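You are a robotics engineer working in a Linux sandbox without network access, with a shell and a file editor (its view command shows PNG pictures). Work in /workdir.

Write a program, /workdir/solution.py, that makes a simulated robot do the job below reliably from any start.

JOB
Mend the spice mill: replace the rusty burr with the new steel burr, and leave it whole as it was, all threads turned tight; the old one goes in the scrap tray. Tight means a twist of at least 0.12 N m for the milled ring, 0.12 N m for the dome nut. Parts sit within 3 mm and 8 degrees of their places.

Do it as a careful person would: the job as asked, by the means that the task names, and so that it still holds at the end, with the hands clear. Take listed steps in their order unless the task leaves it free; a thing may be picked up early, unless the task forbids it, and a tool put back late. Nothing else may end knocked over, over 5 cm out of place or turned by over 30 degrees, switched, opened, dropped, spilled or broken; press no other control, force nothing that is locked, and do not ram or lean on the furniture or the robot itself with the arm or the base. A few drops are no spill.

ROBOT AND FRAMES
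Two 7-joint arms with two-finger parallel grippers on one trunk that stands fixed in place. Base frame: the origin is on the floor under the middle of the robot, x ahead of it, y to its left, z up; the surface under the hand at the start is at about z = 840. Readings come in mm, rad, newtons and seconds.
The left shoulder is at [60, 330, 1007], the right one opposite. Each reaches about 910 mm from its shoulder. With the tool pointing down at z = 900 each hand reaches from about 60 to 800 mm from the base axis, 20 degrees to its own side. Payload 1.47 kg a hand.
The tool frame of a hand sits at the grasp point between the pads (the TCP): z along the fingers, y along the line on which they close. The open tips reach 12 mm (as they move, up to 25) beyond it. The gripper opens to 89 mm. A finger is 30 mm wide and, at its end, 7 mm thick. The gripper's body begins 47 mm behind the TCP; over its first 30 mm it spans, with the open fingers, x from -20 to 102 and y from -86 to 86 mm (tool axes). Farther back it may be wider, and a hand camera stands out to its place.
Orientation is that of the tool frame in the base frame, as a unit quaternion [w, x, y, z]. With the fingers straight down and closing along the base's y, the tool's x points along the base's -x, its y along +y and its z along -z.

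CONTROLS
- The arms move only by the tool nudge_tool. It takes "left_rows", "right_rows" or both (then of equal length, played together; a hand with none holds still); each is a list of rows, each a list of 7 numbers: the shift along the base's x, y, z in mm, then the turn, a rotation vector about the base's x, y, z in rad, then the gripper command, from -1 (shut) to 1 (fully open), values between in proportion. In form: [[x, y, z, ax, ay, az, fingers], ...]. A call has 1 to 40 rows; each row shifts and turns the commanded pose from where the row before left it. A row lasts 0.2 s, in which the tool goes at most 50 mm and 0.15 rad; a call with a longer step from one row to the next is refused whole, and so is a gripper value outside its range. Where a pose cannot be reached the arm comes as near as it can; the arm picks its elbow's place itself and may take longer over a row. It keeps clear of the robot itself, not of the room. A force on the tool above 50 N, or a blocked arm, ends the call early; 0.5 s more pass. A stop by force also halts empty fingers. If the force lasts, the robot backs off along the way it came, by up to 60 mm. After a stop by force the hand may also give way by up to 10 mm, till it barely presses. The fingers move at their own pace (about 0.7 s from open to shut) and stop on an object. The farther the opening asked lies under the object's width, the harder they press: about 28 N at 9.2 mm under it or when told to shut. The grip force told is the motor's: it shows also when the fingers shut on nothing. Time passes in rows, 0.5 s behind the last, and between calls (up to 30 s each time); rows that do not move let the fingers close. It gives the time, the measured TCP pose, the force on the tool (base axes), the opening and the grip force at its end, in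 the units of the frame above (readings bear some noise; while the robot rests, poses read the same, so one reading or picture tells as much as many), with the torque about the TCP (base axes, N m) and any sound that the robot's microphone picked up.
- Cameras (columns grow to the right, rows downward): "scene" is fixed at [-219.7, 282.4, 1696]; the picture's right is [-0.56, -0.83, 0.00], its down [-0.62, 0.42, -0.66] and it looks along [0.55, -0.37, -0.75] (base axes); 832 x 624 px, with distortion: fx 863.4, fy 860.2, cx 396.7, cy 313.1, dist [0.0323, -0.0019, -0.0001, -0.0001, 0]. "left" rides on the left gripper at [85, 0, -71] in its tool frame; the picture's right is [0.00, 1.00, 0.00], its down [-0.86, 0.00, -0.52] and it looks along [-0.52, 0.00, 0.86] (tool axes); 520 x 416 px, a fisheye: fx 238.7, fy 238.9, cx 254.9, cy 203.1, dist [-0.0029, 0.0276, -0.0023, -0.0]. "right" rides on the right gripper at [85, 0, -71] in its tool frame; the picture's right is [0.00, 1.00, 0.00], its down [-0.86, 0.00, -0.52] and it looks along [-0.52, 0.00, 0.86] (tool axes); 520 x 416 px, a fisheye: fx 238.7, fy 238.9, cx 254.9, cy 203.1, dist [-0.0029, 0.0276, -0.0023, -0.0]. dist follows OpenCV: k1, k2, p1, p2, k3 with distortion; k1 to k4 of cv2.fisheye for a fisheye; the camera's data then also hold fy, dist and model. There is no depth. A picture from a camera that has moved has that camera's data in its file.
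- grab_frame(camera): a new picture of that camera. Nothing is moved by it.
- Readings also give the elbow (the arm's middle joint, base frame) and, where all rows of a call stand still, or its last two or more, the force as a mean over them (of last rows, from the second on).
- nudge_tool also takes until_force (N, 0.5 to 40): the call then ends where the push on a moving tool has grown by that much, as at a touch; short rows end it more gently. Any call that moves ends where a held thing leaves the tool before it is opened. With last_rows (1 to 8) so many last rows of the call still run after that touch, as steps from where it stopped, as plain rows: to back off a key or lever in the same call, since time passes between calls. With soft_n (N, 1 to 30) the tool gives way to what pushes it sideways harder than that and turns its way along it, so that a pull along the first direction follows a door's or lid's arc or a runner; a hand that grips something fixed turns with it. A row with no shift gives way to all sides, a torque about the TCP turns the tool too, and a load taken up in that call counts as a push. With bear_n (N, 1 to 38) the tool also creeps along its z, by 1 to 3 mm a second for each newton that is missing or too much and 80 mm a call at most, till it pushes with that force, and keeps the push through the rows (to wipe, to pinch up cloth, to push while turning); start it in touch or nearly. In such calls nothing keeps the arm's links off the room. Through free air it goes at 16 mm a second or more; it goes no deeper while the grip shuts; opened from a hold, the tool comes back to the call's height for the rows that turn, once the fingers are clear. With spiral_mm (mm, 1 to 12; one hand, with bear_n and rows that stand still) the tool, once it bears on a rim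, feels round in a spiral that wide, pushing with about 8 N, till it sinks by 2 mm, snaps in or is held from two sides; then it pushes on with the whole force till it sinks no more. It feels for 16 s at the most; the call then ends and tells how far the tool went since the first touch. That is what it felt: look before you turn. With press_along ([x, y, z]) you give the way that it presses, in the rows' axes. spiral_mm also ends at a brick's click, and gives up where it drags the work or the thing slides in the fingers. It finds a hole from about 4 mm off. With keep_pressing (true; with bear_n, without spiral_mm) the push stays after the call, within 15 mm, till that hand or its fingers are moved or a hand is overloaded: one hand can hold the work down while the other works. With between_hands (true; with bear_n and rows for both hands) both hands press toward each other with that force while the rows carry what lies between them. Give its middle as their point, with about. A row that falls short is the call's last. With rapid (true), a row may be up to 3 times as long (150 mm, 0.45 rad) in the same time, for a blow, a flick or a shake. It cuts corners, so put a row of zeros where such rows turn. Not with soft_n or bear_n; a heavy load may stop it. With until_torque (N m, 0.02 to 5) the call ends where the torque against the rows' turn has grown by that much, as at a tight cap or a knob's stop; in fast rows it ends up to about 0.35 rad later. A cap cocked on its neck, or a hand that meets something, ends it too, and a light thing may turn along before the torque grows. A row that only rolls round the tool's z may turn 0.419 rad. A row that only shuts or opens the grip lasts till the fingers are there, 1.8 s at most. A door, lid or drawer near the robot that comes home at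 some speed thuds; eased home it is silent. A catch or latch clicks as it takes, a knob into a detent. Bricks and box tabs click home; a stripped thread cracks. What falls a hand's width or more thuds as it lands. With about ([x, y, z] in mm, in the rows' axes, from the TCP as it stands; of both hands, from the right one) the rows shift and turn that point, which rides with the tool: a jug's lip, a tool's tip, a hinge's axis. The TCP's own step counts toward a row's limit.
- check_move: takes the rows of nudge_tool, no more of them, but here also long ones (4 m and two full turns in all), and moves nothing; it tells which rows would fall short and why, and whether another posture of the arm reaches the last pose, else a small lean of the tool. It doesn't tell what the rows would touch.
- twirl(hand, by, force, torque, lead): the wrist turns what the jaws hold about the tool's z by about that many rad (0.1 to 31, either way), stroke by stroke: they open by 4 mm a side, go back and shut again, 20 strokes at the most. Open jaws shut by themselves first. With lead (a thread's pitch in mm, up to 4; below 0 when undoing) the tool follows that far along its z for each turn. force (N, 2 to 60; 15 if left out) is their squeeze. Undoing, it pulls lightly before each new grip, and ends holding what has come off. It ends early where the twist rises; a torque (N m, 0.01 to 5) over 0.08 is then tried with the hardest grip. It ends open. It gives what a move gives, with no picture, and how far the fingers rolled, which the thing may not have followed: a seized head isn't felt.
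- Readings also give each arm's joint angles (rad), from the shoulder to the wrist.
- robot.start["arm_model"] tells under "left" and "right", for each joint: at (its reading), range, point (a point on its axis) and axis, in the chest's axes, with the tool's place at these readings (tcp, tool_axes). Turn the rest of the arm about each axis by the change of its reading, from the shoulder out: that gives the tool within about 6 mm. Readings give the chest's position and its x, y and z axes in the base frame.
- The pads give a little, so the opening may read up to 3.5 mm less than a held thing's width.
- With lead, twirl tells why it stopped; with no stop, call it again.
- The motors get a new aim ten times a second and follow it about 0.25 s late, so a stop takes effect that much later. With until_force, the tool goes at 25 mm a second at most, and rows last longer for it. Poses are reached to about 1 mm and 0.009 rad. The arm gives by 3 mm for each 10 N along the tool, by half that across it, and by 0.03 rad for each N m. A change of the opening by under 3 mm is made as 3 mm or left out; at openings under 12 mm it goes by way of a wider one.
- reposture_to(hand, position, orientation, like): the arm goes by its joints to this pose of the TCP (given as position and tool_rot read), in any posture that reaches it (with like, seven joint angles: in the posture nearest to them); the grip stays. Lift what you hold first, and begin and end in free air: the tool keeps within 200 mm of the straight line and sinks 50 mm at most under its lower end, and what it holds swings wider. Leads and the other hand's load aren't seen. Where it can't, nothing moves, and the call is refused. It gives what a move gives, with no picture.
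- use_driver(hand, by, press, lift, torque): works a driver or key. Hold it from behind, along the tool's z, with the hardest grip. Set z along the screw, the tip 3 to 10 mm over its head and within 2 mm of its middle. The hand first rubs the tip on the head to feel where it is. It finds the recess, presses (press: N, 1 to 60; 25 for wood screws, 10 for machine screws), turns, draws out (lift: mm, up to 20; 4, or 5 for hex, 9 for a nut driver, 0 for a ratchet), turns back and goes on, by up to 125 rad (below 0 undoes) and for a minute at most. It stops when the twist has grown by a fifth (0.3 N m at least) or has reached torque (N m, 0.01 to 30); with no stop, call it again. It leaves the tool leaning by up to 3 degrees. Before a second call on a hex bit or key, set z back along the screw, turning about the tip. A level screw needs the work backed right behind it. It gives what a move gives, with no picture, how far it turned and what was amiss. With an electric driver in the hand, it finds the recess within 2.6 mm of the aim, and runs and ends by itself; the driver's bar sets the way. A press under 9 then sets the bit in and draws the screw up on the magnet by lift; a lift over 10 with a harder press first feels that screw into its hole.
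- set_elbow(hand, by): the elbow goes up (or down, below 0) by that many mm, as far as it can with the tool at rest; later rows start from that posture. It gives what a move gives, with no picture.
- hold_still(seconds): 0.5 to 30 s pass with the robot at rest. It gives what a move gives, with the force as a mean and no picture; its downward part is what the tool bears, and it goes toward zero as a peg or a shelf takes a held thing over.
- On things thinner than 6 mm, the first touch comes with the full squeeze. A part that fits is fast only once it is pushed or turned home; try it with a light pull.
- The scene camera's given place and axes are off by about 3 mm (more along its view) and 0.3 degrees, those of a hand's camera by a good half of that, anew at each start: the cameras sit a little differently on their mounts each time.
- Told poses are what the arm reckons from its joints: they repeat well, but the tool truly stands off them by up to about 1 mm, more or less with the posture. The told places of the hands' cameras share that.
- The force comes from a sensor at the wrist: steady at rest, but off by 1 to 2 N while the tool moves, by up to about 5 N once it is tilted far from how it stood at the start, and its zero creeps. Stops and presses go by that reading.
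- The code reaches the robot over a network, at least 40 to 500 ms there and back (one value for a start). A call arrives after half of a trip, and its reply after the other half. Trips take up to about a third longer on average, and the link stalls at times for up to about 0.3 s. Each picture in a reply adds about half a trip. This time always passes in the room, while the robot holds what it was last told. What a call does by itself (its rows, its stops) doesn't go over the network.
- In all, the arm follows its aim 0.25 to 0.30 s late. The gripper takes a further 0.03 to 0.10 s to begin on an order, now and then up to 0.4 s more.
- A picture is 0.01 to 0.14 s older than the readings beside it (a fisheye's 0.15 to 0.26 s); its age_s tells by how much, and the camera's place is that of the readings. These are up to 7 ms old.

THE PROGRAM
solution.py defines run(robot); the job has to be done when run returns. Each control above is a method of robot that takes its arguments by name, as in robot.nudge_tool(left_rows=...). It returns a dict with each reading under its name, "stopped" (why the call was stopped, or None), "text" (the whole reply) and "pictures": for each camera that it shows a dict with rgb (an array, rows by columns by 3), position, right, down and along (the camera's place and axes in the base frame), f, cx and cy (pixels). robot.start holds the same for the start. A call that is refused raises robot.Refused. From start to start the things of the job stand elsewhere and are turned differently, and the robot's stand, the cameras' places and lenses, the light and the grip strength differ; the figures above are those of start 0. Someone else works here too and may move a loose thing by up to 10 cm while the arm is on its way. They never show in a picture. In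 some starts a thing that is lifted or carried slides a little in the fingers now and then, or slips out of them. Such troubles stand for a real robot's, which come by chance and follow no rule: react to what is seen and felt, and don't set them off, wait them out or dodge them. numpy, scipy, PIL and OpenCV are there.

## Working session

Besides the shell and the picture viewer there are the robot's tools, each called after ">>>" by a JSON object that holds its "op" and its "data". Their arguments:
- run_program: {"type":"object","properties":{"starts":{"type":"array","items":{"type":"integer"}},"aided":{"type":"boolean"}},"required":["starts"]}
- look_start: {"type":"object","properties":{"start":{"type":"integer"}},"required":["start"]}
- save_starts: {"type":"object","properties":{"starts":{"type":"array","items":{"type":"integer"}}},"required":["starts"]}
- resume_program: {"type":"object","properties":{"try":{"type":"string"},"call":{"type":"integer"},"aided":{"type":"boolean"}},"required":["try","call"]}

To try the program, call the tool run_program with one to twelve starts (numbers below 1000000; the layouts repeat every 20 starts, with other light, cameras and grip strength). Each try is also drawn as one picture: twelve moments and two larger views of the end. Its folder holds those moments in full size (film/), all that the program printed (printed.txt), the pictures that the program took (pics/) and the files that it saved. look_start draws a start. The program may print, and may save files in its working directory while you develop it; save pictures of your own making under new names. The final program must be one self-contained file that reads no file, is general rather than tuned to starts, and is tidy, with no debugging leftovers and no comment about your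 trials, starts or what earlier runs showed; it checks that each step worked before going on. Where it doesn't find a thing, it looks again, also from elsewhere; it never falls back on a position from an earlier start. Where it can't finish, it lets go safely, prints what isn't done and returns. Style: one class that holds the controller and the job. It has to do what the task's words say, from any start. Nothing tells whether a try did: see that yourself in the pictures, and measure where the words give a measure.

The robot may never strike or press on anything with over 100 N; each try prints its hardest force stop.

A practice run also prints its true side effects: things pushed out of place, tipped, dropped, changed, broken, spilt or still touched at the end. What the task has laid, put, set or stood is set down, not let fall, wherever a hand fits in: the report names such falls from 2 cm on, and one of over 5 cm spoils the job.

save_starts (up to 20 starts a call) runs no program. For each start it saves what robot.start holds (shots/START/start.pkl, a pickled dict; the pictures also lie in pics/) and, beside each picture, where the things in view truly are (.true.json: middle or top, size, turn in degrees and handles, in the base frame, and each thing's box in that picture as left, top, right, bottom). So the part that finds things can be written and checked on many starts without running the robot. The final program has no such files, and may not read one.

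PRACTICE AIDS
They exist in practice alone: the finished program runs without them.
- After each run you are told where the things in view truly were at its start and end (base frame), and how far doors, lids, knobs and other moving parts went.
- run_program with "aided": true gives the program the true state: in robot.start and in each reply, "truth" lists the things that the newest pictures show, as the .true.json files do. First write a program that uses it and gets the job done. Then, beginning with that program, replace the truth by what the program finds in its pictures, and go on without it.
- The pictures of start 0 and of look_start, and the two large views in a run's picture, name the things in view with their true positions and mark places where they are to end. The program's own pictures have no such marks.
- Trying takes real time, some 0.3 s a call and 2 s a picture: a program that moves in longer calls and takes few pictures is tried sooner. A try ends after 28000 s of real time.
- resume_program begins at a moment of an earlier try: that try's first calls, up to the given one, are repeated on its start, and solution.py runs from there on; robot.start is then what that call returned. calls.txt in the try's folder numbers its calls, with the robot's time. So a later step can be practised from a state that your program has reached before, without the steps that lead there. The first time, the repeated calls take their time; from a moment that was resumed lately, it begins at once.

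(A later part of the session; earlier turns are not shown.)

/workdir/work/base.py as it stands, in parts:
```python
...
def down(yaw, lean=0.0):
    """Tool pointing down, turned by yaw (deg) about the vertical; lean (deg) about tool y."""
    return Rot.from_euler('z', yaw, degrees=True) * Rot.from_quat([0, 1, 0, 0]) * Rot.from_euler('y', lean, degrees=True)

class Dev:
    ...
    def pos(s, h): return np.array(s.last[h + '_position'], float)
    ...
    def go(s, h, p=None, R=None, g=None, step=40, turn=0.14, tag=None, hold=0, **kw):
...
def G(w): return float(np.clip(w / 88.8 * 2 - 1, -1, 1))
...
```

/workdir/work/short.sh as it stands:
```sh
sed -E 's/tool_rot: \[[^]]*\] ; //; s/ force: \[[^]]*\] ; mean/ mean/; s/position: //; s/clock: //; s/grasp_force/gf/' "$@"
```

```bash
cd /workdir; sh work/short.sh runs/011_start13/printed.txt | head -c 4000;  tail -1 runs/011_start13/calls.txt
```

```text
## crank | 606.9 ; [330.1, 376.6, 1006.9] ; mean force: [0.26, -0.03, -0.12] ; torque: [-0.01, 0.05, 0.0] ; width: 4.9 ; gf: 0.0 q7 -3.06
   T mill crank [331.0, 368.0, 856.0] -88.0 0 [840.0, 873.0]
## in | 616.8 ; [366.7, -38.3, 1127.0] ; force: [0.5, 0.0, 0.2] ; torque: [0.0, 0.08, 0.0] ; width: 4.9 ; gf: 0.1 q7 -3.00
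   T mill crank [331.0, 368.0, 856.0] -88.0 0 [840.0, 873.0]
## spiral | 629.6 ; [366.4, -37.9, 1047.0] ; mean force: [0.25, -0.17, 0.02] ; torque: [0.03, 0.05, 0.0] ; width: 4.9 ; gf: 0.1 q7 -2.94
   T mill crank [331.0, 368.0, 856.0] -88.0 0 [840.0, 873.0]
   T spice mill base [370.0, -30.0, 923.0] -90.0 0 [840.0, 1007.0]
   T mill crank [331.0, 368.0, 856.0] -88.0 0 [840.0, 873.0]
## nut | 637.0 ; [249.7, 109.9, 867.0] ; mean force: [0.1, -0.27, 0.17] ; torque: [0.04, 0.07, 0.01] ; width: 21.6 ; gf: 28.1 q7 -2.72
## wound | 641.6 ; [369.1, -29.5, 1052.5] ; force: [0.3, 0.1, -0.5] ; torque: [-0.01, 0.06, 0.0] ; width: 21.6 ; gf: 27.6 ; left hand out of reach, approached as far as the arm can: row 3 (row 3: joint 1, 7 at its end (1 is at the shoulder); short by 3.0 mm and 0.14 rad) q7 -3.06
## in | 644.5 ; [368.8, -29.0, 1033.0] ; force: [0.6, -1.0, 0.8] ; torque: [0.11, 0.01, 0.0] ; width: 21.6 ; gf: 27.7 q7 -3.06
   T dome nut [368.0, -29.0, 1016.0] 61.0 1 [1006.0, 1025.0]
## press | 645.8 ; [368.7, -29.0, 1033.0] ; mean force: [2.82, -0.64, 2.12] ; torque: [0.08, -0.03, 0.01] ; width: 21.6 ; gf: 28.0 q7 -3.05
## stroke 0 | 646.7 ; [368.7, -28.8, 1032.9] ; force: [3.4, -0.4, 3.9] ; torque: [0.11, -0.02, 0.01] ; width: 21.6 ; gf: 28.2 ; left hand out of reach, approached as far as the arm can: row 1 (row 1: joint 1, 7 at its end (1 is at the shoulder); short by 0.0 mm and 0.401 rad) q7 -3.06
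   T dome nut [368.0, -29.0, 1016.0] 60.0 1 [1006.0, 1025.0]
   T mill crank [331.0, 368.0, 856.0] -88.0 0 [840.0, 873.0]
## stroke 1 | 656.1 ; [368.1, -29.3, 1029.9] ; mean force: [1.19, 0.72, 0.89] ; torque: [0.02, 0.07, 0.01] ; width: 10.4 ; gf: 0.5 q7 -3.06
   T dome nut [472.0, -697.0, 750.0] 134.0 156 [735.0, 764.0]
   T mill crank [331.0, 368.0, 856.0] -88.0 0 [840.0, 873.0]
## stroke 2 | 665.0 ; [368.0, -29.0, 1028.2] ; mean force: [1.51, 0.4, 0.46] ; torque: [0.04, 0.04, 0.0] ; width: 10.4 ; gf: 0.1 q7 -3.06
   T dome nut [472.0, -697.0, 749.0] 134.0 156 [735.0, 764.0]
   T mill crank [331.0, 368.0, 856.0] -88.0 0 [840.0, 873.0]
## stroke 3 | 674.0 ; [368.3, -28.9, 1027.1] ; mean force: [1.14, 0.33, 0.41] ; torque: [0.1, -0.02, 0.01] ; width: 10.4 ; gf: 0.3 q7 -3.06
   T dome nut [472.0, -697.0, 749.0] 134.0 156 [735.0, 764.0]
   T mill crank [331.0, 368.0, 856.0] -88.0 0 [840.0, 873.0]
## stroke 4 | 682.9 ; [368.2, -29.3, 1025.9] ; mean force: [0.89, 0.65, 0.29] ; torque: [0.03, 0.08, 0.01] ; width: 10.4 ; gf: 0.0 q7 -3.06
   T dome nut [472.0, -697.0, 749.0] 134.0 156 [735.0, 764.0]
   T mill crank [331.0, 368.0, 856.0] -88.0 0 [840.0, 873.0]
## stroke 5 | 691.8 ; [368.0, -28.8, 1025.2] ; mean force: [1.21, 0.37, 0.11] ; torque: [0.01, 0.0, 0.0] ; width: 10.4 ; gf: 0.7 q7 -3.06
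   T dome nut [472.0, -697.0, 749.0] 134.0 156 [735.0, 764.0]
   T mill crank [331.0, 368.0, 856.0] -88.0 0 [840.0, 873.0]
## stroke 6 | 703.2 ; [368.4, -29.4, 1025.1] ; mean force: [2.38, 0.51, 0.39] ; torque: [0.05, -0.04, 0.01] ; width: 9.5 ; gf: 1.4 q7 -3.06
   T dome nut [472.0, -697.0, 750.0] 134.0 156 [735.0, 764.0]
   T mill crank [331.0, 368.0, 856.0] -88.0 0 [840.0, 873.0]
## stroke 7 | 715.0 ; [368.1, -29.5, 1024.6] ; mean force: [2.11, 0.12, -0.21] ; torque: [0.02, 0.0, 0.01] ; width: 10.1 ; gf: 1.2 q7 -3.06
   T dome nut [472.0, -697.0, 749.0] 133.0 156 [735.0, 764.0]
   T mill crank [331.0, 368.0, 856.0] -88.0 0 [840.0, 873.0]
## stroke 8 | 726.8 ; [368.2, -28.7, 1024.6] ; mean force: [1.25, 0.35, 0.18] ; torque: [0.02, 0.03, 0.02] ; width: 10.1 ; gf: 0.9 q7 -3.06
   T dome nut [472.0, -697.0, 750.0] 133.0 156 [735.0, 764.0]
   T mill crank [331.0, 368.0, 856.0] -88.0 0 [840.0, 873.0]
## tight | 733.4 ; [367.5, -28.6, 1024.310 747.5 s grab_frame
```

```bash
cd /workdir; cat work/base.py > solution.py; cat >> solution.py <<'E'
def run(robot):
    d = Dev(robot); h = 'left'
    seen = {}
    def ch(tag):
        for n, t in d.T.items():
            if 'centre' not in t or 'yaw' not in t: continue
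            c = np.array(t['centre'])
            if n in ('walnut', 'orange half'): continue
            if n in seen and np.abs(seen[n] - c).max() > 2 and n != 'new steel burr': print('MOVED', tag, d.last['clock'], n, seen[n], c)
            seen[n] = c
        t = d.T['new steel burr']
        print(tag, d.last['clock'], 'burr', t['centre'], t['tilt'], 'rel', (np.array(t['centre']) - d.pos(h)).round(1), 'w', d.last['left_width'], d.last['stopped'] or '')
    ch('start')
    m = np.array(d.T['dome nut']['centre'])
    d.go('right', [330, -480, 1200]); ch('r')
    for k in range(3):
        b = np.array(d.T['new steel burr']['centre'])
        if d.T['new steel burr']['tilt'] > 10: break
        d.go(h, [b[0], b[1], 1060], down(0), g=G(36)); ch('over')
        b = np.array(d.T['new steel burr']['centre'])
        d.go(h, [b[0], b[1], 920]); ch('near')
        b = np.array(d.T['new steel burr']['centre'])
        d.go(h, [b[0], b[1], 884.5], until_force=8); d.go(h, g=G(5), hold=1); ch('shut')
        d.go(h, [b[0], b[1], 1080]); ch('up')
        d.go(h, [m[0], m[1] + 380, 1080]); ch('carried')
        d.go(h, [m[0] - 80 + 30 * k, m[1] + 330, 895]); ch('down')
        d.go(h, d.cmd[h][0] - [0, 0, 20], step=3, until_force=4); d.go(h, g=G(36), hold=1); ch('set')
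        d.go(h, d.cmd[h][0] + [0, 0, 180])
E
```

```text
(no output)
```

>>> {"op": "run_program", "data": {"starts": [0,1,2,3,4,5,6,7,8,9,10,11], "aided": true}}

```text
start 0: the program ran to its end; ended at 60 s after 31 calls; force stops 0; side effects: none; picture: runs/012_start0/film.png
truly, at the start (base frame, mm): new steel burr middle [228.0, 27.0, 854.0], turned -30.0 degrees; brass spacer middle [370.0, -30.0, 950.0], turned -90.0 degrees; mill hopper middle [370.0, -30.0, 943.0], turned -90.0 degrees; mill crank middle [370.0, -63.0, 1002.0], turned -90.0 degrees; milled ring middle [370.0, -30.0, 981.0], turned -90.0 degrees; dome nut middle [370.0, -30.0, 1007.0], turned -90.0 degrees; rusty burr middle [370.0, -30.0, 924.0], turned -90.0 degrees; scrap top [279.0, 125.0, 844.0], turned -9.0 degrees; spice mill base middle [370.0, -30.0, 923.0], turned -90.0 degrees; spice mill leaflet middle [313.0, -304.0, 840.0], turned -91.0 degrees; scrap tray middle [279.0, 125.0, 851.0], turned -9.0 degrees; walnut middle [602.0, 102.0, 857.0], turned -166.0 degrees; walnut middle [630.0, 153.0, 857.0], turned 86.0 degrees; nut bowl middle [630.0, 120.0, 859.0], turned 90.0 degrees
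truly, at the end (base frame, mm): new steel burr middle [351.0, 300.0, 854.0], turned -31.0 degrees; brass spacer middle [370.0, -30.0, 950.0], turned -90.0 degrees; mill hopper middle [370.0, -30.0, 943.0], turned -90.0 degrees; mill crank middle [370.0, -63.0, 1002.0], turned -90.0 degrees; milled ring middle [370.0, -30.0, 981.0], turned -90.0 degrees; dome nut middle [370.0, -30.0, 1007.0], turned -90.0 degrees; rusty burr middle [370.0, -30.0, 924.0], turned -90.0 degrees; scrap top [279.0, 125.0, 844.0], turned -9.0 degrees; scrap tray middle [279.0, 125.0, 851.0], turned -9.0 degrees; orange half middle [600.0, 385.0, 871.0], turned 90.0 degrees; fruit board middle [600.0, 430.0, 847.0], turned 94.0 degrees; orange half middle [600.0, 475.0, 871.0], turned 90.0 degrees; walnut middle [630.0, 153.0, 857.0], turned 86.0 degrees; spice mill base middle [370.0, -30.0, 923.0], turned -90.0 degrees; walnut middle [602.0, 102.0, 857.0], turned -166.0 degrees; nut bowl middle [630.0, 120.0, 859.0], turned 90.0 degrees
start 0.0 burr [228.0, 27.0, 854.0] 0 rel [-130.5 -130.8 -351.6] w 88.7 
r 2.5 burr [228.0, 27.0, 854.0] 0 rel [-130.6 -131.1 -351.5] w 88.7 
over 4.5 burr [228.0, 27.0, 854.0] 0 rel [   1.3    0.5 -206. ] w 36.0 
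near 6.2 burr [228.0, 27.0, 854.0] 0 rel [  0.   -0.3 -65.9] w 36.0 
shut 9.8 burr [228.0, 28.0, 855.0] 0 rel [  0.6   1.  -29.6] w 17.7 
up 11.7 burr [229.0, 28.0, 1050.0] 0 rel [  0.8   0.7 -29.8] w 17.7 
carried 15.1 burr [371.0, 349.0, 1050.0] 0 rel [  0.4  -0.2 -30. ] w 17.7 
down 18.0 burr [292.0, 301.0, 866.0] 0 rel [  1.    0.1 -29.5] w 17.7 
set 21.5 burr [291.0, 301.0, 854.0] 0 rel [  0.2   0.4 -30.5] w 36.0 
over 24.4 burr [291.0, 301.0, 854.0] 0 rel [-1.000e-01  4.000e-01 -2.062e+02] w 36.0 
near 26.1 burr [291.0, 301.0, 854.0] 0 rel [  0.2   0.2 -65.9] w 36.0 
shut 29.9 burr [291.0, 301.0, 855.0] 0 rel [  0.2   0.3 -29.5] w 17.7 
up 31.8 burr [291.0, 301.0, 1050.0] 0 rel [  0.5   0.4 -30. ] w 17.7 
carried 34.0 burr [370.0, 349.0, 1049.0] 0 rel [  0.4  -0.4 -30.6] w 17.7 
down 36.6 burr [320.0, 300.0, 865.0] 0 rel [ -0.1   0.6 -30.2] w 17.7 
set 40.0 burr [321.0, 300.0, 854.0] 0 rel [  0.7   0.3 -30.8] w 36.0 
over 42.9 burr [321.0, 300.0, 854.0] 0 rel [ 4.000e-01 -2.000e-01 -2.059e+02] w 36.0 
near 44.6 burr [321.0, 300.0, 854.0] 0 rel [  0.7  -0.2 -66.1] w 36.0 
shut 48.2 burr [321.0, 300.0, 855.0] 0 rel [  0.8   0.3 -29.6] w 17.7 
up 50.0 burr [321.0, 300.0, 1050.0] 0 rel [  0.3   0.4 -30. ] w 17.7 
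carried 52.1 burr [370.0, 350.0, 1050.0] 0 rel [  0.3   0.2 -29.8] w 17.7 
down 54.8 burr [350.0, 301.0, 865.0] 0 rel [  0.2   0.8 -29.6] w 17.7 
set 58.2 burr [351.0, 300.0, 854.0] 0 rel [  0.3   0.4 -30.2] w 36.0

start 1: the program ran to its end; ended at 57 s after 31 calls; force stops 0; side effects: none; picture: runs/012_start1/film.png
truly, at the start (base frame, mm): new steel burr middle [313.0, -75.0, 854.0], turned -176.0 degrees; brass spacer middle [370.0, -180.0, 950.0], turned -90.0 degrees; mill hopper middle [370.0, -180.0, 943.0], turned -90.0 degrees; mill crank middle [370.0, -213.0, 1002.0], turned -90.0 degrees; milled ring middle [370.0, -180.0, 981.0], turned -90.0 degrees; dome nut middle [370.0, -180.0, 1007.0], turned -90.0 degrees; rusty burr middle [370.0, -180.0, 924.0], turned -90.0 degrees; scrap top [326.0, 55.0, 844.0], turned 42.0 degrees; scrap tray middle [326.0, 55.0, 851.0], turned 42.0 degrees; spice mill base middle [370.0, -180.0, 923.0], turned -90.0 degrees; walnut middle [602.0, -48.0, 857.0], turned -166.0 degrees; walnut middle [630.0, 3.0, 857.0], turned 86.0 degrees; nut bowl middle [630.0, -30.0, 859.0], turned 90.0 degrees; spice mill leaflet middle [320.0, -470.0, 840.0], turned -89.0 degrees; walnut middle [645.0, -39.0, 859.0], turned -31.0 degrees; orange half middle [600.0, 235.0, 871.0], turned 90.0 degrees
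truly, at the end (base frame, mm): new steel burr middle [351.0, 150.0, 854.0], turned -175.0 degrees; brass spacer middle [370.0, -180.0, 950.0], turned -90.0 degrees; mill hopper middle [370.0, -180.0, 943.0], turned -90.0 degrees; mill crank middle [370.0, -213.0, 1002.0], turned -90.0 degrees; milled ring middle [370.0, -180.0, 981.0], turned -90.0 degrees; dome nut middle [370.0, -180.0, 1007.0], turned -90.0 degrees; rusty burr middle [370.0, -180.0, 924.0], turned -90.0 degrees; scrap top [326.0, 55.0, 844.0], turned 42.0 degrees; scrap tray middle [326.0, 55.0, 851.0], turned 42.0 degrees; orange half middle [600.0, 235.0, 871.0], turned 90.0 degrees; fruit board middle [600.0, 280.0, 847.0], turned 94.0 degrees; spice mill leaflet middle [320.0, -470.0, 840.0], turned -89.0 degrees; orange half middle [600.0, 325.0, 871.0], turned 90.0 degrees; walnut middle [630.0, 3.0, 857.0], turned 86.0 degrees; spice mill base middle [370.0, -180.0, 923.0], turned -90.0 degrees; walnut middle [602.0, -48.0, 857.0], turned -166.0 degrees
start 0.0 burr [313.0, -75.0, 854.0] 0 rel [ -76.6 -114.5 -341.6] w 88.8 
r 1.9 burr [313.0, -75.0, 854.0] 0 rel [ -76.7 -114.7 -341.6] w 88.8 
over 3.6 burr [313.0, -75.0, 854.0] 0 rel [  -0.3    0.5 -206.3] w 36.0 
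near 5.2 burr [313.0, -75.0, 854.0] 0 rel [  0.    0.3 -66.5] w 36.0 
shut 8.9 burr [313.0, -74.0, 855.0] 0 rel [  0.    0.7 -29.5] w 18.0 
up 10.8 burr [313.0, -75.0, 1050.0] 0 rel [  0.1  -0.1 -30.6] w 18.0 
carried 13.2 burr [370.0, 200.0, 1050.0] 0 rel [  0.6   0.  -30.2] w 18.0 
down 15.1 burr [291.0, 150.0, 865.0] 0 rel [  0.7  -0.4 -30.4] w 18.0 
set 18.4 burr [291.0, 150.0, 854.0] 0 rel [  0.1   0.3 -30.3] w 36.3 
over 21.1 burr [291.0, 150.0, 854.0] 0 rel [   0.5   -0.3 -206.1] w 36.3 
near 22.6 burr [260.0, 159.0, 854.0] 0 rel [-29.3   8.6 -66.2] w 36.3 
shut 26.8 burr [218.0, 173.0, 854.0] 0 rel [-41.2  12.9 -30.1] w 4.8 
up 28.6 burr [218.0, 173.0, 854.0] 0 rel [ -42.3   14.5 -226.8] w 4.8 
carried 30.7 burr [218.0, 173.0, 854.0] 0 rel [-152.2  -26.  -226.4] w 4.8 
down 33.1 burr [218.0, 173.0, 854.0] 0 rel [-102.7   23.5  -41.5] w 4.8 
set 36.8 burr [218.0, 173.0, 854.0] 0 rel [-102.8   23.5  -21.3] w 35.7 
over 39.9 burr [218.0, 173.0, 854.0] 0 rel [ 8.000e-01 -2.000e-01 -2.056e+02] w 35.7 
near 41.5 burr [218.0, 173.0, 854.0] 0 rel [ -0.3  -0.3 -66. ] w 35.7 
shut 45.2 burr [218.0, 174.0, 855.0] 0 rel [  0.4   0.3 -29.2] w 18.0 
up 46.9 burr [219.0, 173.0, 1050.0] 0 rel [  0.5   0.2 -30.1] w 18.0 
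carried 49.2 burr [369.0, 200.0, 1050.0] 0 rel [  0.1   0.1 -29.9] w 18.0 
down 51.7 burr [351.0, 150.0, 865.0] 0 rel [  0.7   0.2 -30.1] w 18.0 
set 55.1 burr [351.0, 150.0, 854.0] 0 rel [  0.4   0.3 -30.1] w 36.3

start 2: the program ran to its end; ended at 58 s after 31 calls; force stops 0; side effects: none; picture: runs/012_start2/film.png
truly, at the start (base frame, mm): new steel burr middle [226.0, -33.0, 854.0], turned -95.0 degrees; brass spacer middle [370.0, -80.0, 950.0], turned -90.0 degrees; mill hopper middle [370.0, -80.0, 943.0], turned -90.0 degrees; mill crank middle [370.0, -112.0, 1002.0], turned -90.0 degrees; milled ring middle [370.0, -80.0, 981.0], turned -90.0 degrees; dome nut middle [370.0, -80.0, 1007.0], turned -90.0 degrees; rusty burr middle [370.0, -80.0, 924.0], turned -90.0 degrees; scrap top [278.0, 96.0, 844.0], turned 148.0 degrees; spice mill base middle [370.0, -80.0, 923.0], turned -90.0 degrees; scrap tray middle [278.0, 96.0, 851.0], turned 148.0 degrees; walnut middle [602.0, 52.0, 857.0], turned -166.0 degrees; spice mill leaflet middle [320.0, -375.0, 840.0], turned -90.0 degrees; walnut middle [630.0, 104.0, 857.0], turned 86.0 degrees; nut bowl middle [630.0, 70.0, 859.0], turned 90.0 degrees
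truly, at the end (base frame, mm): new steel burr middle [351.0, 250.0, 854.0], turned -99.0 degrees; brass spacer middle [370.0, -80.0, 950.0], turned -90.0 degrees; mill hopper middle [370.0, -80.0, 943.0], turned -90.0 degrees; mill crank middle [370.0, -112.0, 1002.0], turned -90.0 degrees; milled ring middle [370.0, -80.0, 981.0], turned -90.0 degrees; dome nut middle [370.0, -80.0, 1007.0], turned -90.0 degrees; rusty burr middle [370.0, -80.0, 924.0], turned -90.0 degrees; scrap top [278.0, 96.0, 844.0], turned 148.0 degrees; scrap tray middle [278.0, 96.0, 851.0], turned 148.0 degrees; orange half middle [600.0, 335.0, 871.0], turned 90.0 degrees; fruit board middle [600.0, 380.0, 847.0], turned 94.0 degrees; orange half middle [600.0, 425.0, 871.0], turned 90.0 degrees; spice mill leaflet middle [320.0, -375.0, 840.0], turned -90.0 degrees; walnut middle [630.0, 104.0, 857.0], turned 86.0 degrees; spice mill base middle [370.0, -80.0, 923.0], turned -90.0 degrees; walnut middle [602.0, 52.0, 857.0], turned -166.0 degrees
start 0.0 burr [226.0, -33.0, 854.0] 0 rel [-155.2 -124.5 -371.9] w 88.8 
r 2.4 burr [226.0, -33.0, 854.0] 0 rel [-155.3 -124.4 -371.9] w 88.8 
over 4.7 burr [226.0, -33.0, 854.0] 0 rel [   1.1    0.4 -206.4] w 35.5 
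near 6.4 burr [226.0, -33.0, 854.0] 0 rel [  1.1   0.4 -66.4] w 35.5 
shut 10.5 burr [226.0, -34.0, 855.0] 0 rel [  0.9  -0.5 -29.5] w 18.0 
up 12.6 burr [227.0, -33.0, 1051.0] 0 rel [  0.2   0.  -29.4] w 18.0 
carried 15.6 burr [371.0, 301.0, 1050.0] 0 rel [  0.9   0.  -30.1] w 17.6 
down 17.7 burr [291.0, 250.0, 865.0] 0 rel [  0.6   0.  -30.3] w 17.6 
set 21.2 burr [292.0, 250.0, 854.0] 0 rel [  0.7   0.1 -30.4] w 36.0 
over 24.2 burr [292.0, 250.0, 854.0] 0 rel [ 2.000e-01 -3.000e-01 -2.062e+02] w 36.0 
near 26.0 burr [292.0, 250.0, 854.0] 0 rel [  1.1  -0.5 -66.4] w 36.4 
shut 29.8 burr [292.0, 250.0, 855.0] 0 rel [  1.1  -0.4 -29.9] w 17.6 
up 31.7 burr [294.0, 249.0, 1049.0] 0 rel [  1.7  -0.3 -30.3] w 17.6 
carried 33.2 burr [372.0, 300.0, 1050.0] 0 rel [  1.6  -0.1 -30. ] w 17.6 
down 35.1 burr [321.0, 250.0, 864.0] 0 rel [  1.3   0.  -30.8] w 17.6 
set 38.6 burr [322.0, 250.0, 854.0] 0 rel [  1.2   0.1 -30.7] w 36.0 
over 41.6 burr [322.0, 250.0, 854.0] 0 rel [ 2.000e-01 -3.000e-01 -2.063e+02] w 36.0 
near 43.3 burr [322.0, 250.0, 854.0] 0 rel [  1.    0.  -65.7] w 36.4 
shut 47.3 burr [322.0, 250.0, 855.0] 0 rel [  0.4   0.  -29.9] w 17.6 
up 49.2 burr [322.0, 250.0, 1049.0] 0 rel [  0.3  -0.3 -30.4] w 17.6 
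carried 50.5 burr [371.0, 300.0, 1050.0] 0 rel [  0.4  -0.5 -30.6] w 17.6 
down 52.4 burr [351.0, 250.0, 865.0] 0 rel [  0.4   0.2 -30.2] w 17.6 
set 56.1 burr [351.0, 250.0, 854.0] 0 rel [  0.8   0.2 -30.7] w 36.0

start 3: the program ran to its end; ended at 49 s after 31 calls; force stops 0; side effects: none; picture: runs/012_start3/film.png
truly, at the start (base frame, mm): new steel burr middle [338.0, 125.0, 854.0], turned -87.0 degrees; brass spacer middle [420.0, 20.0, 950.0], turned -90.0 degrees; mill hopper middle [420.0, 20.0, 943.0], turned -90.0 degrees; mill crank middle [420.0, -12.0, 1002.0], turned -90.0 degrees; milled ring middle [420.0, 20.0, 981.0], turned -90.0 degrees; dome nut middle [420.0, 20.0, 1007.0], turned -90.0 degrees; rusty burr middle [420.0, 20.0, 924.0], turned -90.0 degrees; scrap top [470.0, 190.0, 844.0], turned -90.0 degrees; scrap tray middle [470.0, 190.0, 851.0], turned -90.0 degrees; spice mill base middle [420.0, 20.0, 923.0], turned -90.0 degrees; spice mill leaflet middle [370.0, -275.0, 840.0], turned -90.0 degrees; walnut middle [652.0, 152.0, 857.0], turned -166.0 degrees
truly, at the end (base frame, mm): new steel burr middle [400.0, 350.0, 854.0], turned -86.0 degrees; brass spacer middle [420.0, 20.0, 950.0], turned -90.0 degrees; mill hopper middle [420.0, 20.0, 943.0], turned -90.0 degrees; mill crank middle [420.0, -12.0, 1002.0], turned -90.0 degrees; milled ring middle [420.0, 20.0, 981.0], turned -90.0 degrees; dome nut middle [420.0, 20.0, 1007.0], turned -90.0 degrees; rusty burr middle [420.0, 20.0, 924.0], turned -90.0 degrees; scrap top [470.0, 190.0, 844.0], turned -90.0 degrees; scrap tray middle [470.0, 190.0, 851.0], turned -90.0 degrees; orange half middle [650.0, 435.0, 871.0], turned 90.0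 degrees; fruit board middle [650.0, 480.0, 847.0], turned 94.0 degrees; orange half middle [650.0, 525.0, 871.0], turned 90.0 degrees; walnut middle [680.0, 204.0, 857.0], turned 86.0 degrees; spice mill base middle [420.0, 20.0, 923.0], turned -90.0 degrees; walnut middle [652.0, 152.0, 857.0], turned -166.0 degrees; nut bowl middle [680.0, 170.0, 859.0], turned 90.0 degrees
start 0.0 burr [338.0, 125.0, 854.0] 0 rel [   2.4  -77.2 -319.9] w 88.8 
r 2.8 burr [338.0, 125.0, 854.0] 0 rel [   2.3  -77.5 -319.8] w 88.8 
over 4.2 burr [338.0, 125.0, 854.0] 0 rel [   0.     0.5 -205.8] w 35.6 
near 5.7 burr [338.0, 125.0, 854.0] 0 rel [  0.1   0.3 -65.2] w 35.6 
shut 8.9 burr [338.0, 125.0, 855.0] 0 rel [  0.3   0.3 -29.3] w 18.0 
up 10.6 burr [339.0, 125.0, 1050.0] 0 rel [  1.1   0.  -30.1] w 18.0 
carried 12.8 burr [421.0, 401.0, 1051.0] 0 rel [  0.8   0.1 -29.7] w 18.0 
down 14.6 burr [341.0, 350.0, 865.0] 0 rel [  0.9   0.  -30.3] w 18.0 
set 17.6 burr [341.0, 350.0, 854.0] 0 rel [  0.3  -0.1 -30.4] w 36.4 
over 20.1 burr [341.0, 350.0, 854.0] 0 rel [   0.7   -0.4 -205.9] w 36.4 
near 21.6 burr [341.0, 350.0, 854.0] 0 rel [  0.7  -0.3 -66.7] w 36.4 
shut 25.1 burr [341.0, 350.0, 855.0] 0 rel [  0.7  -0.3 -29.6] w 18.0 
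up 26.7 burr [343.0, 349.0, 1050.0] 0 rel [  1.4  -0.5 -30.3] w 18.0 
carried 27.9 burr [422.0, 400.0, 1050.0] 0 rel [  1.1  -0.1 -30.5] w 18.0 
down 29.7 burr [371.0, 350.0, 865.0] 0 rel [  1.5   0.4 -30. ] w 18.0 
set 32.8 burr [372.0, 350.0, 854.0] 0 rel [  1.1  -0.2 -30.4] w 36.4 
over 35.3 burr [372.0, 350.0, 854.0] 0 rel [ 5.000e-01  1.000e-01 -2.059e+02] w 36.4 
near 36.7 burr [372.0, 350.0, 854.0] 0 rel [  0.8   0.6 -65.7] w 36.4 
shut 40.2 burr [372.0, 350.0, 855.0] 0 rel [  0.4   0.3 -29.4] w 18.0 
up 41.8 burr [372.0, 350.0, 1050.0] 0 rel [  0.5  -0.3 -29.6] w 18.0 
carried 42.9 burr [421.0, 400.0, 1051.0] 0 rel [  0.8  -0.3 -29.6] w 18.0 
down 44.5 burr [400.0, 350.0, 865.0] 0 rel [  0.5  -0.5 -29.7] w 18.0 
set 47.4 burr [400.0, 350.0, 854.0] 0 rel [  0.1   0.  -30.4] w 36.4

start 4: the program ran to its end; ended at 59 s after 31 calls; force stops 0; side effects: none; picture: runs/012_start4/film.png
truly, at the start (base frame, mm): new steel burr middle [252.0, 54.0, 854.0], turned 156.0 degrees; brass spacer middle [370.0, -80.0, 950.0], turned -90.0 degrees; mill hopper middle [370.0, -80.0, 943.0], turned -90.0 degrees; mill crank middle [370.0, -112.0, 1002.0], turned -90.0 degrees; milled ring middle [370.0, -80.0, 981.0], turned -90.0 degrees; dome nut middle [370.0, -80.0, 1007.0], turned -90.0 degrees; rusty burr middle [370.0, -80.0, 924.0], turned -90.0 degrees; scrap top [391.0, 91.0, 844.0], turned -107.0 degrees; scrap tray middle [391.0, 91.0, 851.0], turned -107.0 degrees; spice mill base middle [370.0, -80.0, 923.0], turned -90.0 degrees; spice mill leaflet middle [320.0, -375.0, 840.0], turned -90.0 degrees; walnut middle [602.0, 52.0, 857.0], turned -166.0 degrees; walnut middle [630.0, 104.0, 857.0], turned 86.0 degrees; nut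 bowl middle [630.0, 70.0, 859.0], turned 90.0 degrees; walnut middle [645.0, 62.0, 859.0], turned -31.0 degrees; orange half middle [600.0, 335.0, 871.0], turned 90.0 degrees
truly, at the end (base frame, mm): new steel burr middle [352.0, 250.0, 854.0], turned 156.0 degrees; brass spacer middle [370.0, -80.0, 950.0], turned -90.0 degrees; mill hopper middle [370.0, -80.0, 943.0], turned -90.0 degrees; mill crank middle [370.0, -112.0, 1002.0], turned -90.0 degrees; milled ring middle [370.0, -80.0, 981.0], turned -90.0 degrees; dome nut middle [370.0, -80.0, 1007.0], turned -90.0 degrees; rusty burr middle [370.0, -80.0, 924.0], turned -90.0 degrees; scrap top [391.0, 91.0, 844.0], turned -107.0 degrees; scrap tray middle [391.0, 91.0, 851.0], turned -107.0 degrees; orange half middle [600.0, 335.0, 871.0], turned 90.0 degrees; fruit board middle [600.0, 380.0, 847.0], turned 94.0 degrees; orange half middle [600.0, 425.0, 871.0], turned 90.0 degrees; spice mill leaflet middle [320.0, -375.0, 840.0], turned -90.0 degrees; walnut middle [630.0, 104.0, 857.0], turned 86.0 degrees; spice mill base middle [370.0, -80.0, 923.0], turned -90.0 degrees; walnut middle [602.0, 52.0, 857.0], turned -166.0 degrees
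start 0.0 burr [252.0, 54.0, 854.0] 0 rel [-124.5  -53.3 -295.9] w 88.8 
r 2.9 burr [252.0, 54.0, 854.0] 0 rel [-124.5  -53.3 -295.9] w 88.8 
over 4.8 burr [252.0, 54.0, 854.0] 0 rel [   0.5    0.  -205.4] w 36.5 
near 6.4 burr [252.0, 54.0, 854.0] 0 rel [  0.1  -0.1 -65.5] w 36.5 
shut 10.4 burr [252.0, 54.0, 855.0] 0 rel [ -0.3  -0.1 -29. ] w 18.0 
up 12.2 burr [251.0, 54.0, 1051.0] 0 rel [ -0.1   0.  -29.5] w 18.0 
carried 14.5 burr [369.0, 300.0, 1051.0] 1 rel [ -1.3   0.2 -29.2] w 18.0 
down 16.6 burr [289.0, 249.0, 865.0] 1 rel [ -0.4  -0.6 -29.6] w 18.0 
set 20.1 burr [290.0, 249.0, 854.0] 0 rel [  0.   -0.9 -29.8] w 36.0 
over 23.0 burr [290.0, 249.0, 854.0] 0 rel [  -0.3   -0.5 -206.2] w 36.0 
near 24.8 burr [290.0, 249.0, 854.0] 0 rel [  0.5  -0.3 -65.9] w 36.0 
shut 28.5 burr [290.0, 250.0, 855.0] 0 rel [  0.9   0.2 -30. ] w 18.0 
up 30.4 burr [291.0, 248.0, 1049.0] 0 rel [  0.7  -0.3 -30.6] w 18.0 
carried 32.6 burr [371.0, 298.0, 1049.0] 0 rel [  0.6  -0.3 -30.5] w 18.0 
down 35.2 burr [321.0, 249.0, 865.0] 0 rel [ -0.2  -0.3 -30.1] w 18.0 
set 38.7 burr [322.0, 249.0, 854.0] 0 rel [  0.2  -0.4 -30.8] w 36.0 
over 41.6 burr [322.0, 249.0, 854.0] 0 rel [ 9.000e-01 -2.000e-01 -2.065e+02] w 36.0 
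near 43.3 burr [322.0, 249.0, 854.0] 0 rel [  1.8   0.  -65.9] w 36.0 
shut 47.2 burr [322.0, 248.0, 855.0] 0 rel [  1.   -0.5 -29.5] w 18.0 
up 49.0 burr [323.0, 249.0, 1050.0] 0 rel [  1.1  -0.2 -30.3] w 18.0 
carried 51.1 burr [371.0, 300.0, 1050.0] 0 rel [  1.1   0.4 -29.6] w 18.0 
down 53.8 burr [352.0, 250.0, 865.0] 0 rel [  1.7  -0.2 -30.2] w 18.0 
set 57.3 burr [352.0, 250.0, 854.0] 0 rel [  1.3  -0.6 -30.4] w 36.0

start 5: the program ran to its end; ended at 60 s after 31 calls; force stops 0; side effects: none; picture: runs/012_start5/film.png
truly, at the start (base frame, mm): new steel burr middle [303.0, 122.0, 854.0], turned -179.0 degrees; brass spacer middle [370.0, -80.0, 950.0], turned -90.0 degrees; mill hopper middle [370.0, -80.0, 943.0], turned -90.0 degrees; mill crank middle [370.0, -112.0, 1002.0], turned -90.0 degrees; milled ring middle [370.0, -80.0, 981.0], turned -90.0 degrees; dome nut middle [370.0, -80.0, 1007.0], turned -90.0 degrees; rusty burr middle [370.0, -80.0, 924.0], turned -90.0 degrees; scrap top [420.0, 90.0, 844.0], turned -90.0 degrees; spice mill base middle [370.0, -80.0, 923.0], turned -90.0 degrees; spice mill leaflet middle [313.0, -372.0, 840.0], turned -89.0 degrees; scrap tray middle [420.0, 90.0, 851.0], turned -90.0 degrees; walnut middle [602.0, 52.0, 857.0], turned -166.0 degrees; walnut middle [630.0, 104.0, 857.0], turned 86.0 degrees; orange half middle [600.0, 335.0, 871.0], turned 90.0 degrees; nut bowl middle [630.0, 70.0, 859.0], turned 90.0 degrees
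truly, at the end (base frame, mm): new steel burr middle [351.0, 250.0, 854.0], turned -178.0 degrees; brass spacer middle [370.0, -80.0, 950.0], turned -90.0 degrees; mill hopper middle [370.0, -80.0, 943.0], turned -90.0 degrees; mill crank middle [370.0, -112.0, 1002.0], turned -90.0 degrees; milled ring middle [370.0, -80.0, 981.0], turned -90.0 degrees; dome nut middle [370.0, -80.0, 1007.0], turned -90.0 degrees; rusty burr middle [370.0, -80.0, 924.0], turned -90.0 degrees; scrap top [420.0, 90.0, 844.0], turned -90.0 degrees; scrap tray middle [420.0, 90.0, 851.0], turned -90.0 degrees; orange half middle [600.0, 335.0, 871.0], turned 90.0 degrees; fruit board middle [600.0, 380.0, 847.0], turned 94.0 degrees; orange half middle [600.0, 425.0, 871.0], turned 90.0 degrees; spice mill leaflet middle [313.0, -372.0, 840.0], turned -89.0 degrees; walnut middle [630.0, 104.0, 857.0], turned 86.0 degrees; spice mill base middle [370.0, -80.0, 923.0], turned -90.0 degrees; walnut middle [602.0, 52.0, 857.0], turned -166.0 degrees
start 0.0 burr [303.0, 122.0, 854.0] 0 rel [ -50.9  -45.8 -340.8] w 88.8 
r 2.5 burr [303.0, 122.0, 854.0] 0 rel [ -50.9  -46.1 -340.6] w 88.8 
over 4.2 burr [303.0, 122.0, 854.0] 0 rel [   0.     0.4 -206.5] w 36.1 
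near 6.0 burr [303.0, 122.0, 854.0] 0 rel [ -0.3   0.2 -66. ] w 36.1 
shut 10.1 burr [303.0, 121.0, 855.0] 0 rel [  0.2  -0.5 -29.8] w 17.9 
up 12.2 burr [303.0, 122.0, 1050.0] 0 rel [  0.1  -0.1 -30.5] w 17.9 
carried 14.1 burr [371.0, 300.0, 1050.0] 0 rel [  0.6  -0.3 -30.3] w 17.9 
down 17.1 burr [291.0, 250.0, 866.0] 0 rel [  0.1   0.  -30. ] w 17.9 
set 21.6 burr [292.0, 250.0, 854.0] 0 rel [  1.5   0.4 -30.7] w 36.4 
over 24.8 burr [292.0, 250.0, 854.0] 0 rel [   0.6    0.  -205.4] w 36.4 
near 26.5 burr [292.0, 250.0, 854.0] 0 rel [  1.6  -0.4 -65.2] w 36.4 
shut 30.7 burr [292.0, 250.0, 855.0] 0 rel [  1.3  -0.1 -29.6] w 17.9 
up 32.6 burr [293.0, 250.0, 1049.0] 0 rel [  1.1   0.5 -30.6] w 17.9 
carried 34.2 burr [371.0, 300.0, 1049.0] 0 rel [  0.9   0.  -30.6] w 17.9 
down 36.1 burr [321.0, 250.0, 865.0] 0 rel [  1.1   0.  -29.5] w 17.9 
set 39.6 burr [321.0, 250.0, 854.0] 0 rel [  0.8   0.3 -30.6] w 36.4 
over 42.8 burr [321.0, 250.0, 854.0] 0 rel [ 1.000e-01 -3.000e-01 -2.058e+02] w 36.4 
near 44.5 burr [321.0, 250.0, 854.0] 0 rel [  0.4  -0.6 -65.6] w 36.4 
shut 48.5 burr [321.0, 250.0, 855.0] 0 rel [  0.2  -0.3 -29.3] w 17.9 
up 50.4 burr [321.0, 250.0, 1051.0] 0 rel [  0.3   0.  -29.2] w 17.9 
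carried 51.8 burr [371.0, 300.0, 1051.0] 0 rel [  0.5   0.  -29.7] w 17.9 
down 53.8 burr [350.0, 251.0, 866.0] 0 rel [  0.    0.7 -29.5] w 17.9 
set 57.7 burr [351.0, 250.0, 854.0] 0 rel [  0.6   0.5 -29.9] w 36.4

start 6: the program ran to its end; ended at 48 s after 31 calls; force stops 0; side effects: none; picture: runs/012_start6/film.png
truly, at the start (base frame, mm): new steel burr middle [240.0, 48.0, 854.0], turned -150.0 degrees; brass spacer middle [370.0, -30.0, 950.0], turned -90.0 degrees; mill hopper middle [370.0, -30.0, 943.0], turned -90.0 degrees; mill crank middle [370.0, -62.0, 1002.0], turned -90.0 degrees; milled ring middle [370.0, -30.0, 981.0], turned -90.0 degrees; dome nut middle [370.0, -30.0, 1007.0], turned -90.0 degrees; rusty burr middle [370.0, -30.0, 924.0], turned -90.0 degrees; scrap top [346.0, 125.0, 844.0], turned 87.0 degrees; spice mill base middle [370.0, -30.0, 923.0], turned -90.0 degrees; scrap tray middle [346.0, 125.0, 851.0], turned 87.0 degrees; spice mill leaflet middle [320.0, -325.0, 840.0], turned -90.0 degrees
truly, at the end (base frame, mm): new steel burr middle [351.0, 299.0, 854.0], turned -149.0 degrees; brass spacer middle [370.0, -30.0, 950.0], turned -90.0 degrees; mill hopper middle [370.0, -30.0, 943.0], turned -90.0 degrees; mill crank middle [370.0, -62.0, 1002.0], turned -90.0 degrees; milled ring middle [370.0, -30.0, 981.0], turned -90.0 degrees; dome nut middle [370.0, -30.0, 1007.0], turned -90.0 degrees; rusty burr middle [370.0, -30.0, 924.0], turned -90.0 degrees; scrap top [346.0, 125.0, 844.0], turned 87.0 degrees; scrap tray middle [346.0, 125.0, 851.0], turned 87.0 degrees; orange half middle [600.0, 385.0, 871.0], turned 90.0 degrees; fruit board middle [600.0, 430.0, 847.0],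 turned 94.0 degrees; orange half middle [600.0, 475.0, 871.0], turned 90.0 degrees; walnut middle [630.0, 154.0, 857.0], turned 86.0 degrees; spice mill base middle [370.0, -30.0, 923.0], turned -90.0 degrees; walnut middle [602.0, 102.0, 857.0], turned -166.0 degrees; spice mill leaflet middle [320.0, -325.0, 840.0], turned -90.0 degrees
start 0.0 burr [240.0, 48.0, 854.0] 0 rel [-118.1 -110.5 -391. ] w 88.8 
r 2.4 burr [240.0, 48.0, 854.0] 0 rel [-118.1 -110.8 -391. ] w 88.8 
over 4.4 burr [240.0, 48.0, 854.0] 0 rel [   0.5    0.  -206.4] w 36.4 
near 5.8 burr [240.0, 48.0, 854.0] 0 rel [  0.    0.5 -66.3] w 36.4 
shut 9.3 burr [240.0, 48.0, 855.0] 0 rel [ -0.2   0.3 -29.5] w 17.6 
up 10.9 burr [239.0, 48.0, 1050.0] 0 rel [ -0.4  -0.5 -30.3] w 17.6 
carried 13.3 burr [369.0, 351.0, 1048.0] 0 rel [  0.   -0.1 -32.3] w 17.6 
down 15.1 burr [289.0, 300.0, 863.0] 0 rel [ -0.4  -0.5 -32.4] w 17.6 
set 17.9 burr [290.0, 300.0, 854.0] 0 rel [  0.1  -0.5 -32.8] w 36.0 
over 20.4 burr [290.0, 300.0, 854.0] 0 rel [   0.7   -0.6 -206.5] w 36.0 
near 21.8 burr [290.0, 300.0, 854.0] 0 rel [  1.1  -0.1 -65.7] w 36.0 
shut 25.0 burr [290.0, 300.0, 855.0] 0 rel [  0.8   0.  -29.9] w 17.6 
up 26.6 burr [290.0, 300.0, 1050.0] 0 rel [  0.4  -0.5 -30.4] w 17.6 
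carried 27.9 burr [371.0, 351.0, 1050.0] 0 rel [  0.6   0.  -30.1] w 17.6 
down 29.5 burr [320.0, 300.0, 864.0] 0 rel [  0.6  -0.4 -29.7] w 17.6 
set 32.3 burr [321.0, 300.0, 854.0] 0 rel [  0.6  -0.2 -30.7] w 36.0 
over 34.9 burr [321.0, 300.0, 854.0] 0 rel [   0.7   -0.5 -206.1] w 36.0 
near 36.3 burr [321.0, 300.0, 854.0] 0 rel [  0.5  -0.4 -66.1] w 36.0 
shut 39.5 burr [321.0, 300.0, 855.0] 0 rel [  0.6  -0.3 -29.7] w 17.6 
up 41.1 burr [321.0, 300.0, 1050.0] 0 rel [  0.    0.2 -30.1] w 17.6 
carried 42.1 burr [370.0, 350.0, 1050.0] 0 rel [ -0.1   0.3 -29.9] w 17.6 
down 43.8 burr [350.0, 300.0, 865.0] 0 rel [  0.7   0.4 -29.5] w 17.6 
set 46.7 burr [351.0, 299.0, 854.0] 0 rel [  0.7  -0.4 -30.6] w 36.0

start 7: the program ran to its end; ended at 50 s after 31 calls; force stops 0; side effects: none; picture: runs/012_start7/film.png
truly, at the start (base frame, mm): new steel burr middle [252.0, 162.0, 854.0], turned -138.0 degrees; brass spacer middle [370.0, -30.0, 950.0], turned -90.0 degrees; mill hopper middle [370.0, -30.0, 943.0], turned -90.0 degrees; mill crank middle [370.0, -63.0, 1002.0], turned -90.0 degrees; milled ring middle [370.0, -30.0, 981.0], turned -90.0 degrees; dome nut middle [370.0, -30.0, 1007.0], turned -90.0 degrees; rusty burr middle [370.0, -30.0, 924.0], turned -90.0 degrees; scrap top [368.0, 115.0, 844.0], turned 153.0 degrees; scrap tray middle [368.0, 115.0, 851.0], turned 153.0 degrees; spice mill base middle [370.0, -30.0, 923.0], turned -90.0 degrees; walnut middle [602.0, 102.0, 857.0], turned -166.0 degrees; spice mill leaflet middle [320.0, -325.0, 840.0], turned -90.0 degrees; walnut middle [630.0, 153.0, 857.0], turned 86.0 degrees; nut bowl middle [630.0, 120.0, 859.0], turned 90.0 degrees; walnut middle [645.0, 111.0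, 859.0], turned -31.0 degrees
truly, at the end (base frame, mm): new steel burr middle [351.0, 301.0, 854.0], turned -139.0 degrees; brass spacer middle [370.0, -30.0, 950.0], turned -90.0 degrees; mill hopper middle [370.0, -30.0, 943.0], turned -90.0 degrees; mill crank middle [370.0, -63.0, 1002.0], turned -90.0 degrees; milled ring middle [370.0, -30.0, 981.0], turned -90.0 degrees; dome nut middle [370.0, -30.0, 1007.0], turned -90.0 degrees; rusty burr middle [370.0, -30.0, 924.0], turned -90.0 degrees; scrap top [368.0, 115.0, 844.0], turned 153.0 degrees; scrap tray middle [368.0, 115.0, 851.0], turned 153.0 degrees; orange half middle [600.0, 385.0, 871.0], turned 90.0 degrees; fruit board middle [600.0, 430.0, 847.0], turned 94.0 degrees; orange half middle [600.0, 475.0, 871.0], turned 90.0 degrees; walnut middle [630.0, 153.0, 857.0], turned 86.0 degrees; spice mill base middle [370.0, -30.0, 923.0], turned -90.0 degrees; walnut middle [602.0, 102.0, 857.0], turned -166.0 degrees; spice mill leaflet middle [320.0, -325.0, 840.0], turned -90.0 degrees
start 0.0 burr [252.0, 162.0, 854.0] 0 rel [-100.7   -8.6 -331.5] w 88.8 
r 2.5 burr [252.0, 162.0, 854.0] 0 rel [-100.8   -8.8 -331.4] w 88.8 
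over 4.1 burr [252.0, 162.0, 854.0] 0 rel [-1.00e-01 -7.00e-01 -2.06e+02] w 36.0 
near 5.6 burr [252.0, 162.0, 854.0] 0 rel [ -0.2  -0.7 -66.2] w 36.0 
shut 8.9 burr [252.0, 163.0, 855.0] 0 rel [ -0.4   0.1 -30. ] w 18.0 
up 10.6 burr [251.0, 162.0, 1049.0] 0 rel [  0.    0.3 -30.1] w 18.0 
carried 12.4 burr [370.0, 349.0, 1049.0] 0 rel [  0.4   0.  -30.3] w 18.0 
down 14.5 burr [290.0, 299.0, 864.0] 0 rel [  0.1  -0.2 -30.7] w 18.0 
set 17.7 burr [291.0, 299.0, 854.0] 0 rel [  0.6  -0.1 -30.8] w 36.4 
over 20.2 burr [291.0, 299.0, 854.0] 0 rel [-1.000e-01 -2.000e-01 -2.061e+02] w 36.4 
near 21.7 burr [291.0, 299.0, 854.0] 0 rel [  0.3   0.1 -65.8] w 36.4 
shut 25.2 burr [291.0, 299.0, 855.0] 0 rel [  0.7   0.2 -29.4] w 18.0 
up 26.9 burr [292.0, 299.0, 1051.0] 0 rel [  0.4   0.2 -29.3] w 18.0 
carried 28.2 burr [371.0, 351.0, 1050.0] 0 rel [ -0.1  -0.1 -30.2] w 18.0 
down 29.8 burr [321.0, 300.0, 866.0] 0 rel [  0.7   0.3 -29.6] w 18.0 
set 32.9 burr [321.0, 300.0, 854.0] 0 rel [  0.5   0.2 -30.2] w 36.4 
over 35.4 burr [321.0, 300.0, 854.0] 0 rel [-5.000e-01  2.000e-01 -2.058e+02] w 36.4 
near 36.9 burr [321.0, 300.0, 854.0] 0 rel [  0.5  -0.5 -66.3] w 36.4 
shut 40.4 burr [321.0, 300.0, 855.0] 0 rel [  0.4  -0.2 -29.4] w 18.0 
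up 42.1 burr [322.0, 300.0, 1050.0] 0 rel [  0.3  -0.1 -29.3] w 18.0 
carried 43.1 burr [371.0, 351.0, 1051.0] 0 rel [  0.4   0.2 -29.6] w 18.0 
down 44.8 burr [350.0, 301.0, 865.0] 0 rel [  0.    0.5 -29.7] w 18.0 
set 47.8 burr [351.0, 301.0, 854.0] 0 rel [  0.6   0.1 -30.2] w 36.4

start 8: the program ran to its end; ended at 52 s after 31 calls; force stops 0; side effects: none; picture: runs/012_start8/film.png
truly, at the start (base frame, mm): new steel burr middle [521.0, 126.0, 854.0], turned 156.0 degrees; brass spacer middle [470.0, 20.0, 950.0], turned -90.0 degrees; mill hopper middle [470.0, 20.0, 943.0], turned -90.0 degrees; mill crank middle [470.0, -13.0, 1002.0], turned -90.0 degrees; milled ring middle [470.0, 20.0, 981.0], turned -90.0 degrees; dome nut middle [470.0, 20.0, 1007.0], turned -90.0 degrees; rusty burr middle [470.0, 20.0, 924.0], turned -90.0 degrees; scrap top [442.0, 227.0, 844.0], turned 30.0 degrees; spice mill base middle [470.0, 20.0, 923.0], turned -90.0 degrees; spice mill leaflet middle [415.0, -268.0, 840.0], turned -91.0 degrees; scrap tray middle [442.0, 227.0, 851.0], turned 30.0 degrees
truly, at the end (base frame, mm): new steel burr middle [450.0, 350.0, 854.0], turned 156.0 degrees; brass spacer middle [470.0, 20.0, 950.0], turned -90.0 degrees; mill hopper middle [470.0, 20.0, 943.0], turned -90.0 degrees; mill crank middle [470.0, -13.0, 1002.0], turned -90.0 degrees; milled ring middle [470.0, 20.0, 981.0], turned -90.0 degrees; dome nut middle [470.0, 20.0, 1007.0], turned -90.0 degrees; rusty burr middle [470.0, 20.0, 924.0], turned -90.0 degrees; scrap top [442.0, 227.0, 844.0], turned 30.0 degrees; scrap tray middle [442.0, 227.0, 851.0], turned 30.0 degrees; orange half middle [700.0, 435.0, 871.0], turned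 90.0 degrees; fruit board middle [700.0, 480.0, 847.0], turned 94.0 degrees; orange half middle [700.0, 525.0, 871.0], turned 90.0 degrees; walnut middle [730.0, 203.0, 857.0], turned 86.0 degrees; spice mill base middle [470.0, 20.0, 923.0], turned -90.0 degrees; walnut middle [702.0, 152.0, 857.0], turned -166.0 degrees; nut bowl middle [730.0, 170.0, 859.0], turned 90.0 degrees
start 0.0 burr [521.0, 126.0, 854.0] 0 rel [ 181.8  -69.6 -345.2] w 88.9 
r 3.2 burr [521.0, 126.0, 854.0] 0 rel [ 181.8  -69.5 -345.2] w 88.9 
over 5.3 burr [521.0, 126.0, 854.0] 0 rel [  -0.5    0.  -205.8] w 36.3 
near 6.8 burr [521.0, 126.0, 854.0] 0 rel [ -0.3  -0.6 -66.3] w 36.3 
shut 10.1 burr [521.0, 126.0, 855.0] 0 rel [  0.1   0.2 -29.2] w 17.9 
up 11.8 burr [521.0, 127.0, 1051.0] 0 rel [  0.5   0.6 -29.9] w 17.9 
carried 13.9 burr [470.0, 400.0, 1051.0] 0 rel [  0.8  -0.2 -29.4] w 17.9 
down 15.8 burr [390.0, 350.0, 866.0] 0 rel [  0.1  -0.3 -30.3] w 17.9 
set 18.9 burr [391.0, 350.0, 854.0] 0 rel [  1.2  -0.4 -30.1] w 35.9 
over 21.5 burr [391.0, 350.0, 854.0] 0 rel [ 9.00e-01 -2.00e-01 -2.06e+02] w 35.9 
near 23.0 burr [391.0, 350.0, 854.0] 0 rel [  1.   -0.1 -65.5] w 35.9 
shut 26.4 burr [391.0, 351.0, 855.0] 0 rel [  0.5   0.3 -29.2] w 17.9 
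up 27.7 burr [394.0, 352.0, 854.0] 0 rel [   3.5    1.8 -159. ] w 3.9 stopped in row 4 (left hand): the held thing left the tool; the commanded pose is now the measured one
carried 29.1 burr [394.0, 352.0, 854.0] 0 rel [ -75.9  -48.  -226.5] w 3.9 
down 30.8 burr [394.0, 352.0, 854.0] 0 rel [-25.8   1.3 -40.5] w 3.9 
set 34.1 burr [391.0, 352.0, 854.0] 0 rel [-28.9   2.  -20. ] w 35.9 
over 36.7 burr [391.0, 352.0, 854.0] 0 rel [ 5.000e-01 -1.000e-01 -2.053e+02] w 35.9 
near 38.2 burr [391.0, 352.0, 854.0] 0 rel [  0.9   0.  -65.1] w 35.9 
shut 41.8 burr [391.0, 352.0, 855.0] 0 rel [  0.   -0.3 -28.7] w 17.9 
up 43.4 burr [390.0, 351.0, 1051.0] 0 rel [ -0.4  -0.4 -29.8] w 17.9 
carried 44.9 burr [470.0, 400.0, 1052.0] 0 rel [  0.3   0.2 -28.7] w 17.9 
down 46.5 burr [449.0, 350.0, 866.0] 0 rel [ -0.7   0.1 -28.8] w 17.9 
set 49.9 burr [450.0, 350.0, 854.0] 0 rel [ -0.4   0.3 -29.7] w 35.9

start 9: the program ran to its end; ended at 55 s after 31 calls; force stops 0; side effects: none; picture: runs/012_start9/film.png
truly, at the start (base frame, mm): new steel burr middle [306.0, 70.0, 854.0], turned 19.0 degrees; brass spacer middle [420.0, -130.0, 950.0], turned -90.0 degrees; mill hopper middle [420.0, -130.0, 943.0], turned -90.0 degrees; mill crank middle [420.0, -162.0, 1002.0], turned -90.0 degrees; milled ring middle [420.0, -130.0, 981.0], turned -90.0 degrees; dome nut middle [420.0, -130.0, 1007.0], turned -90.0 degrees; rusty burr middle [420.0, -130.0, 924.0], turned -90.0 degrees; scrap top [470.0, 40.0, 844.0], turned -90.0 degrees; spice mill base middle [420.0, -130.0, 923.0], turned -90.0 degrees; spice mill leaflet middle [366.0, -410.0, 840.0], turned -90.0 degrees; scrap tray middle [470.0, 40.0, 851.0], turned -90.0 degrees
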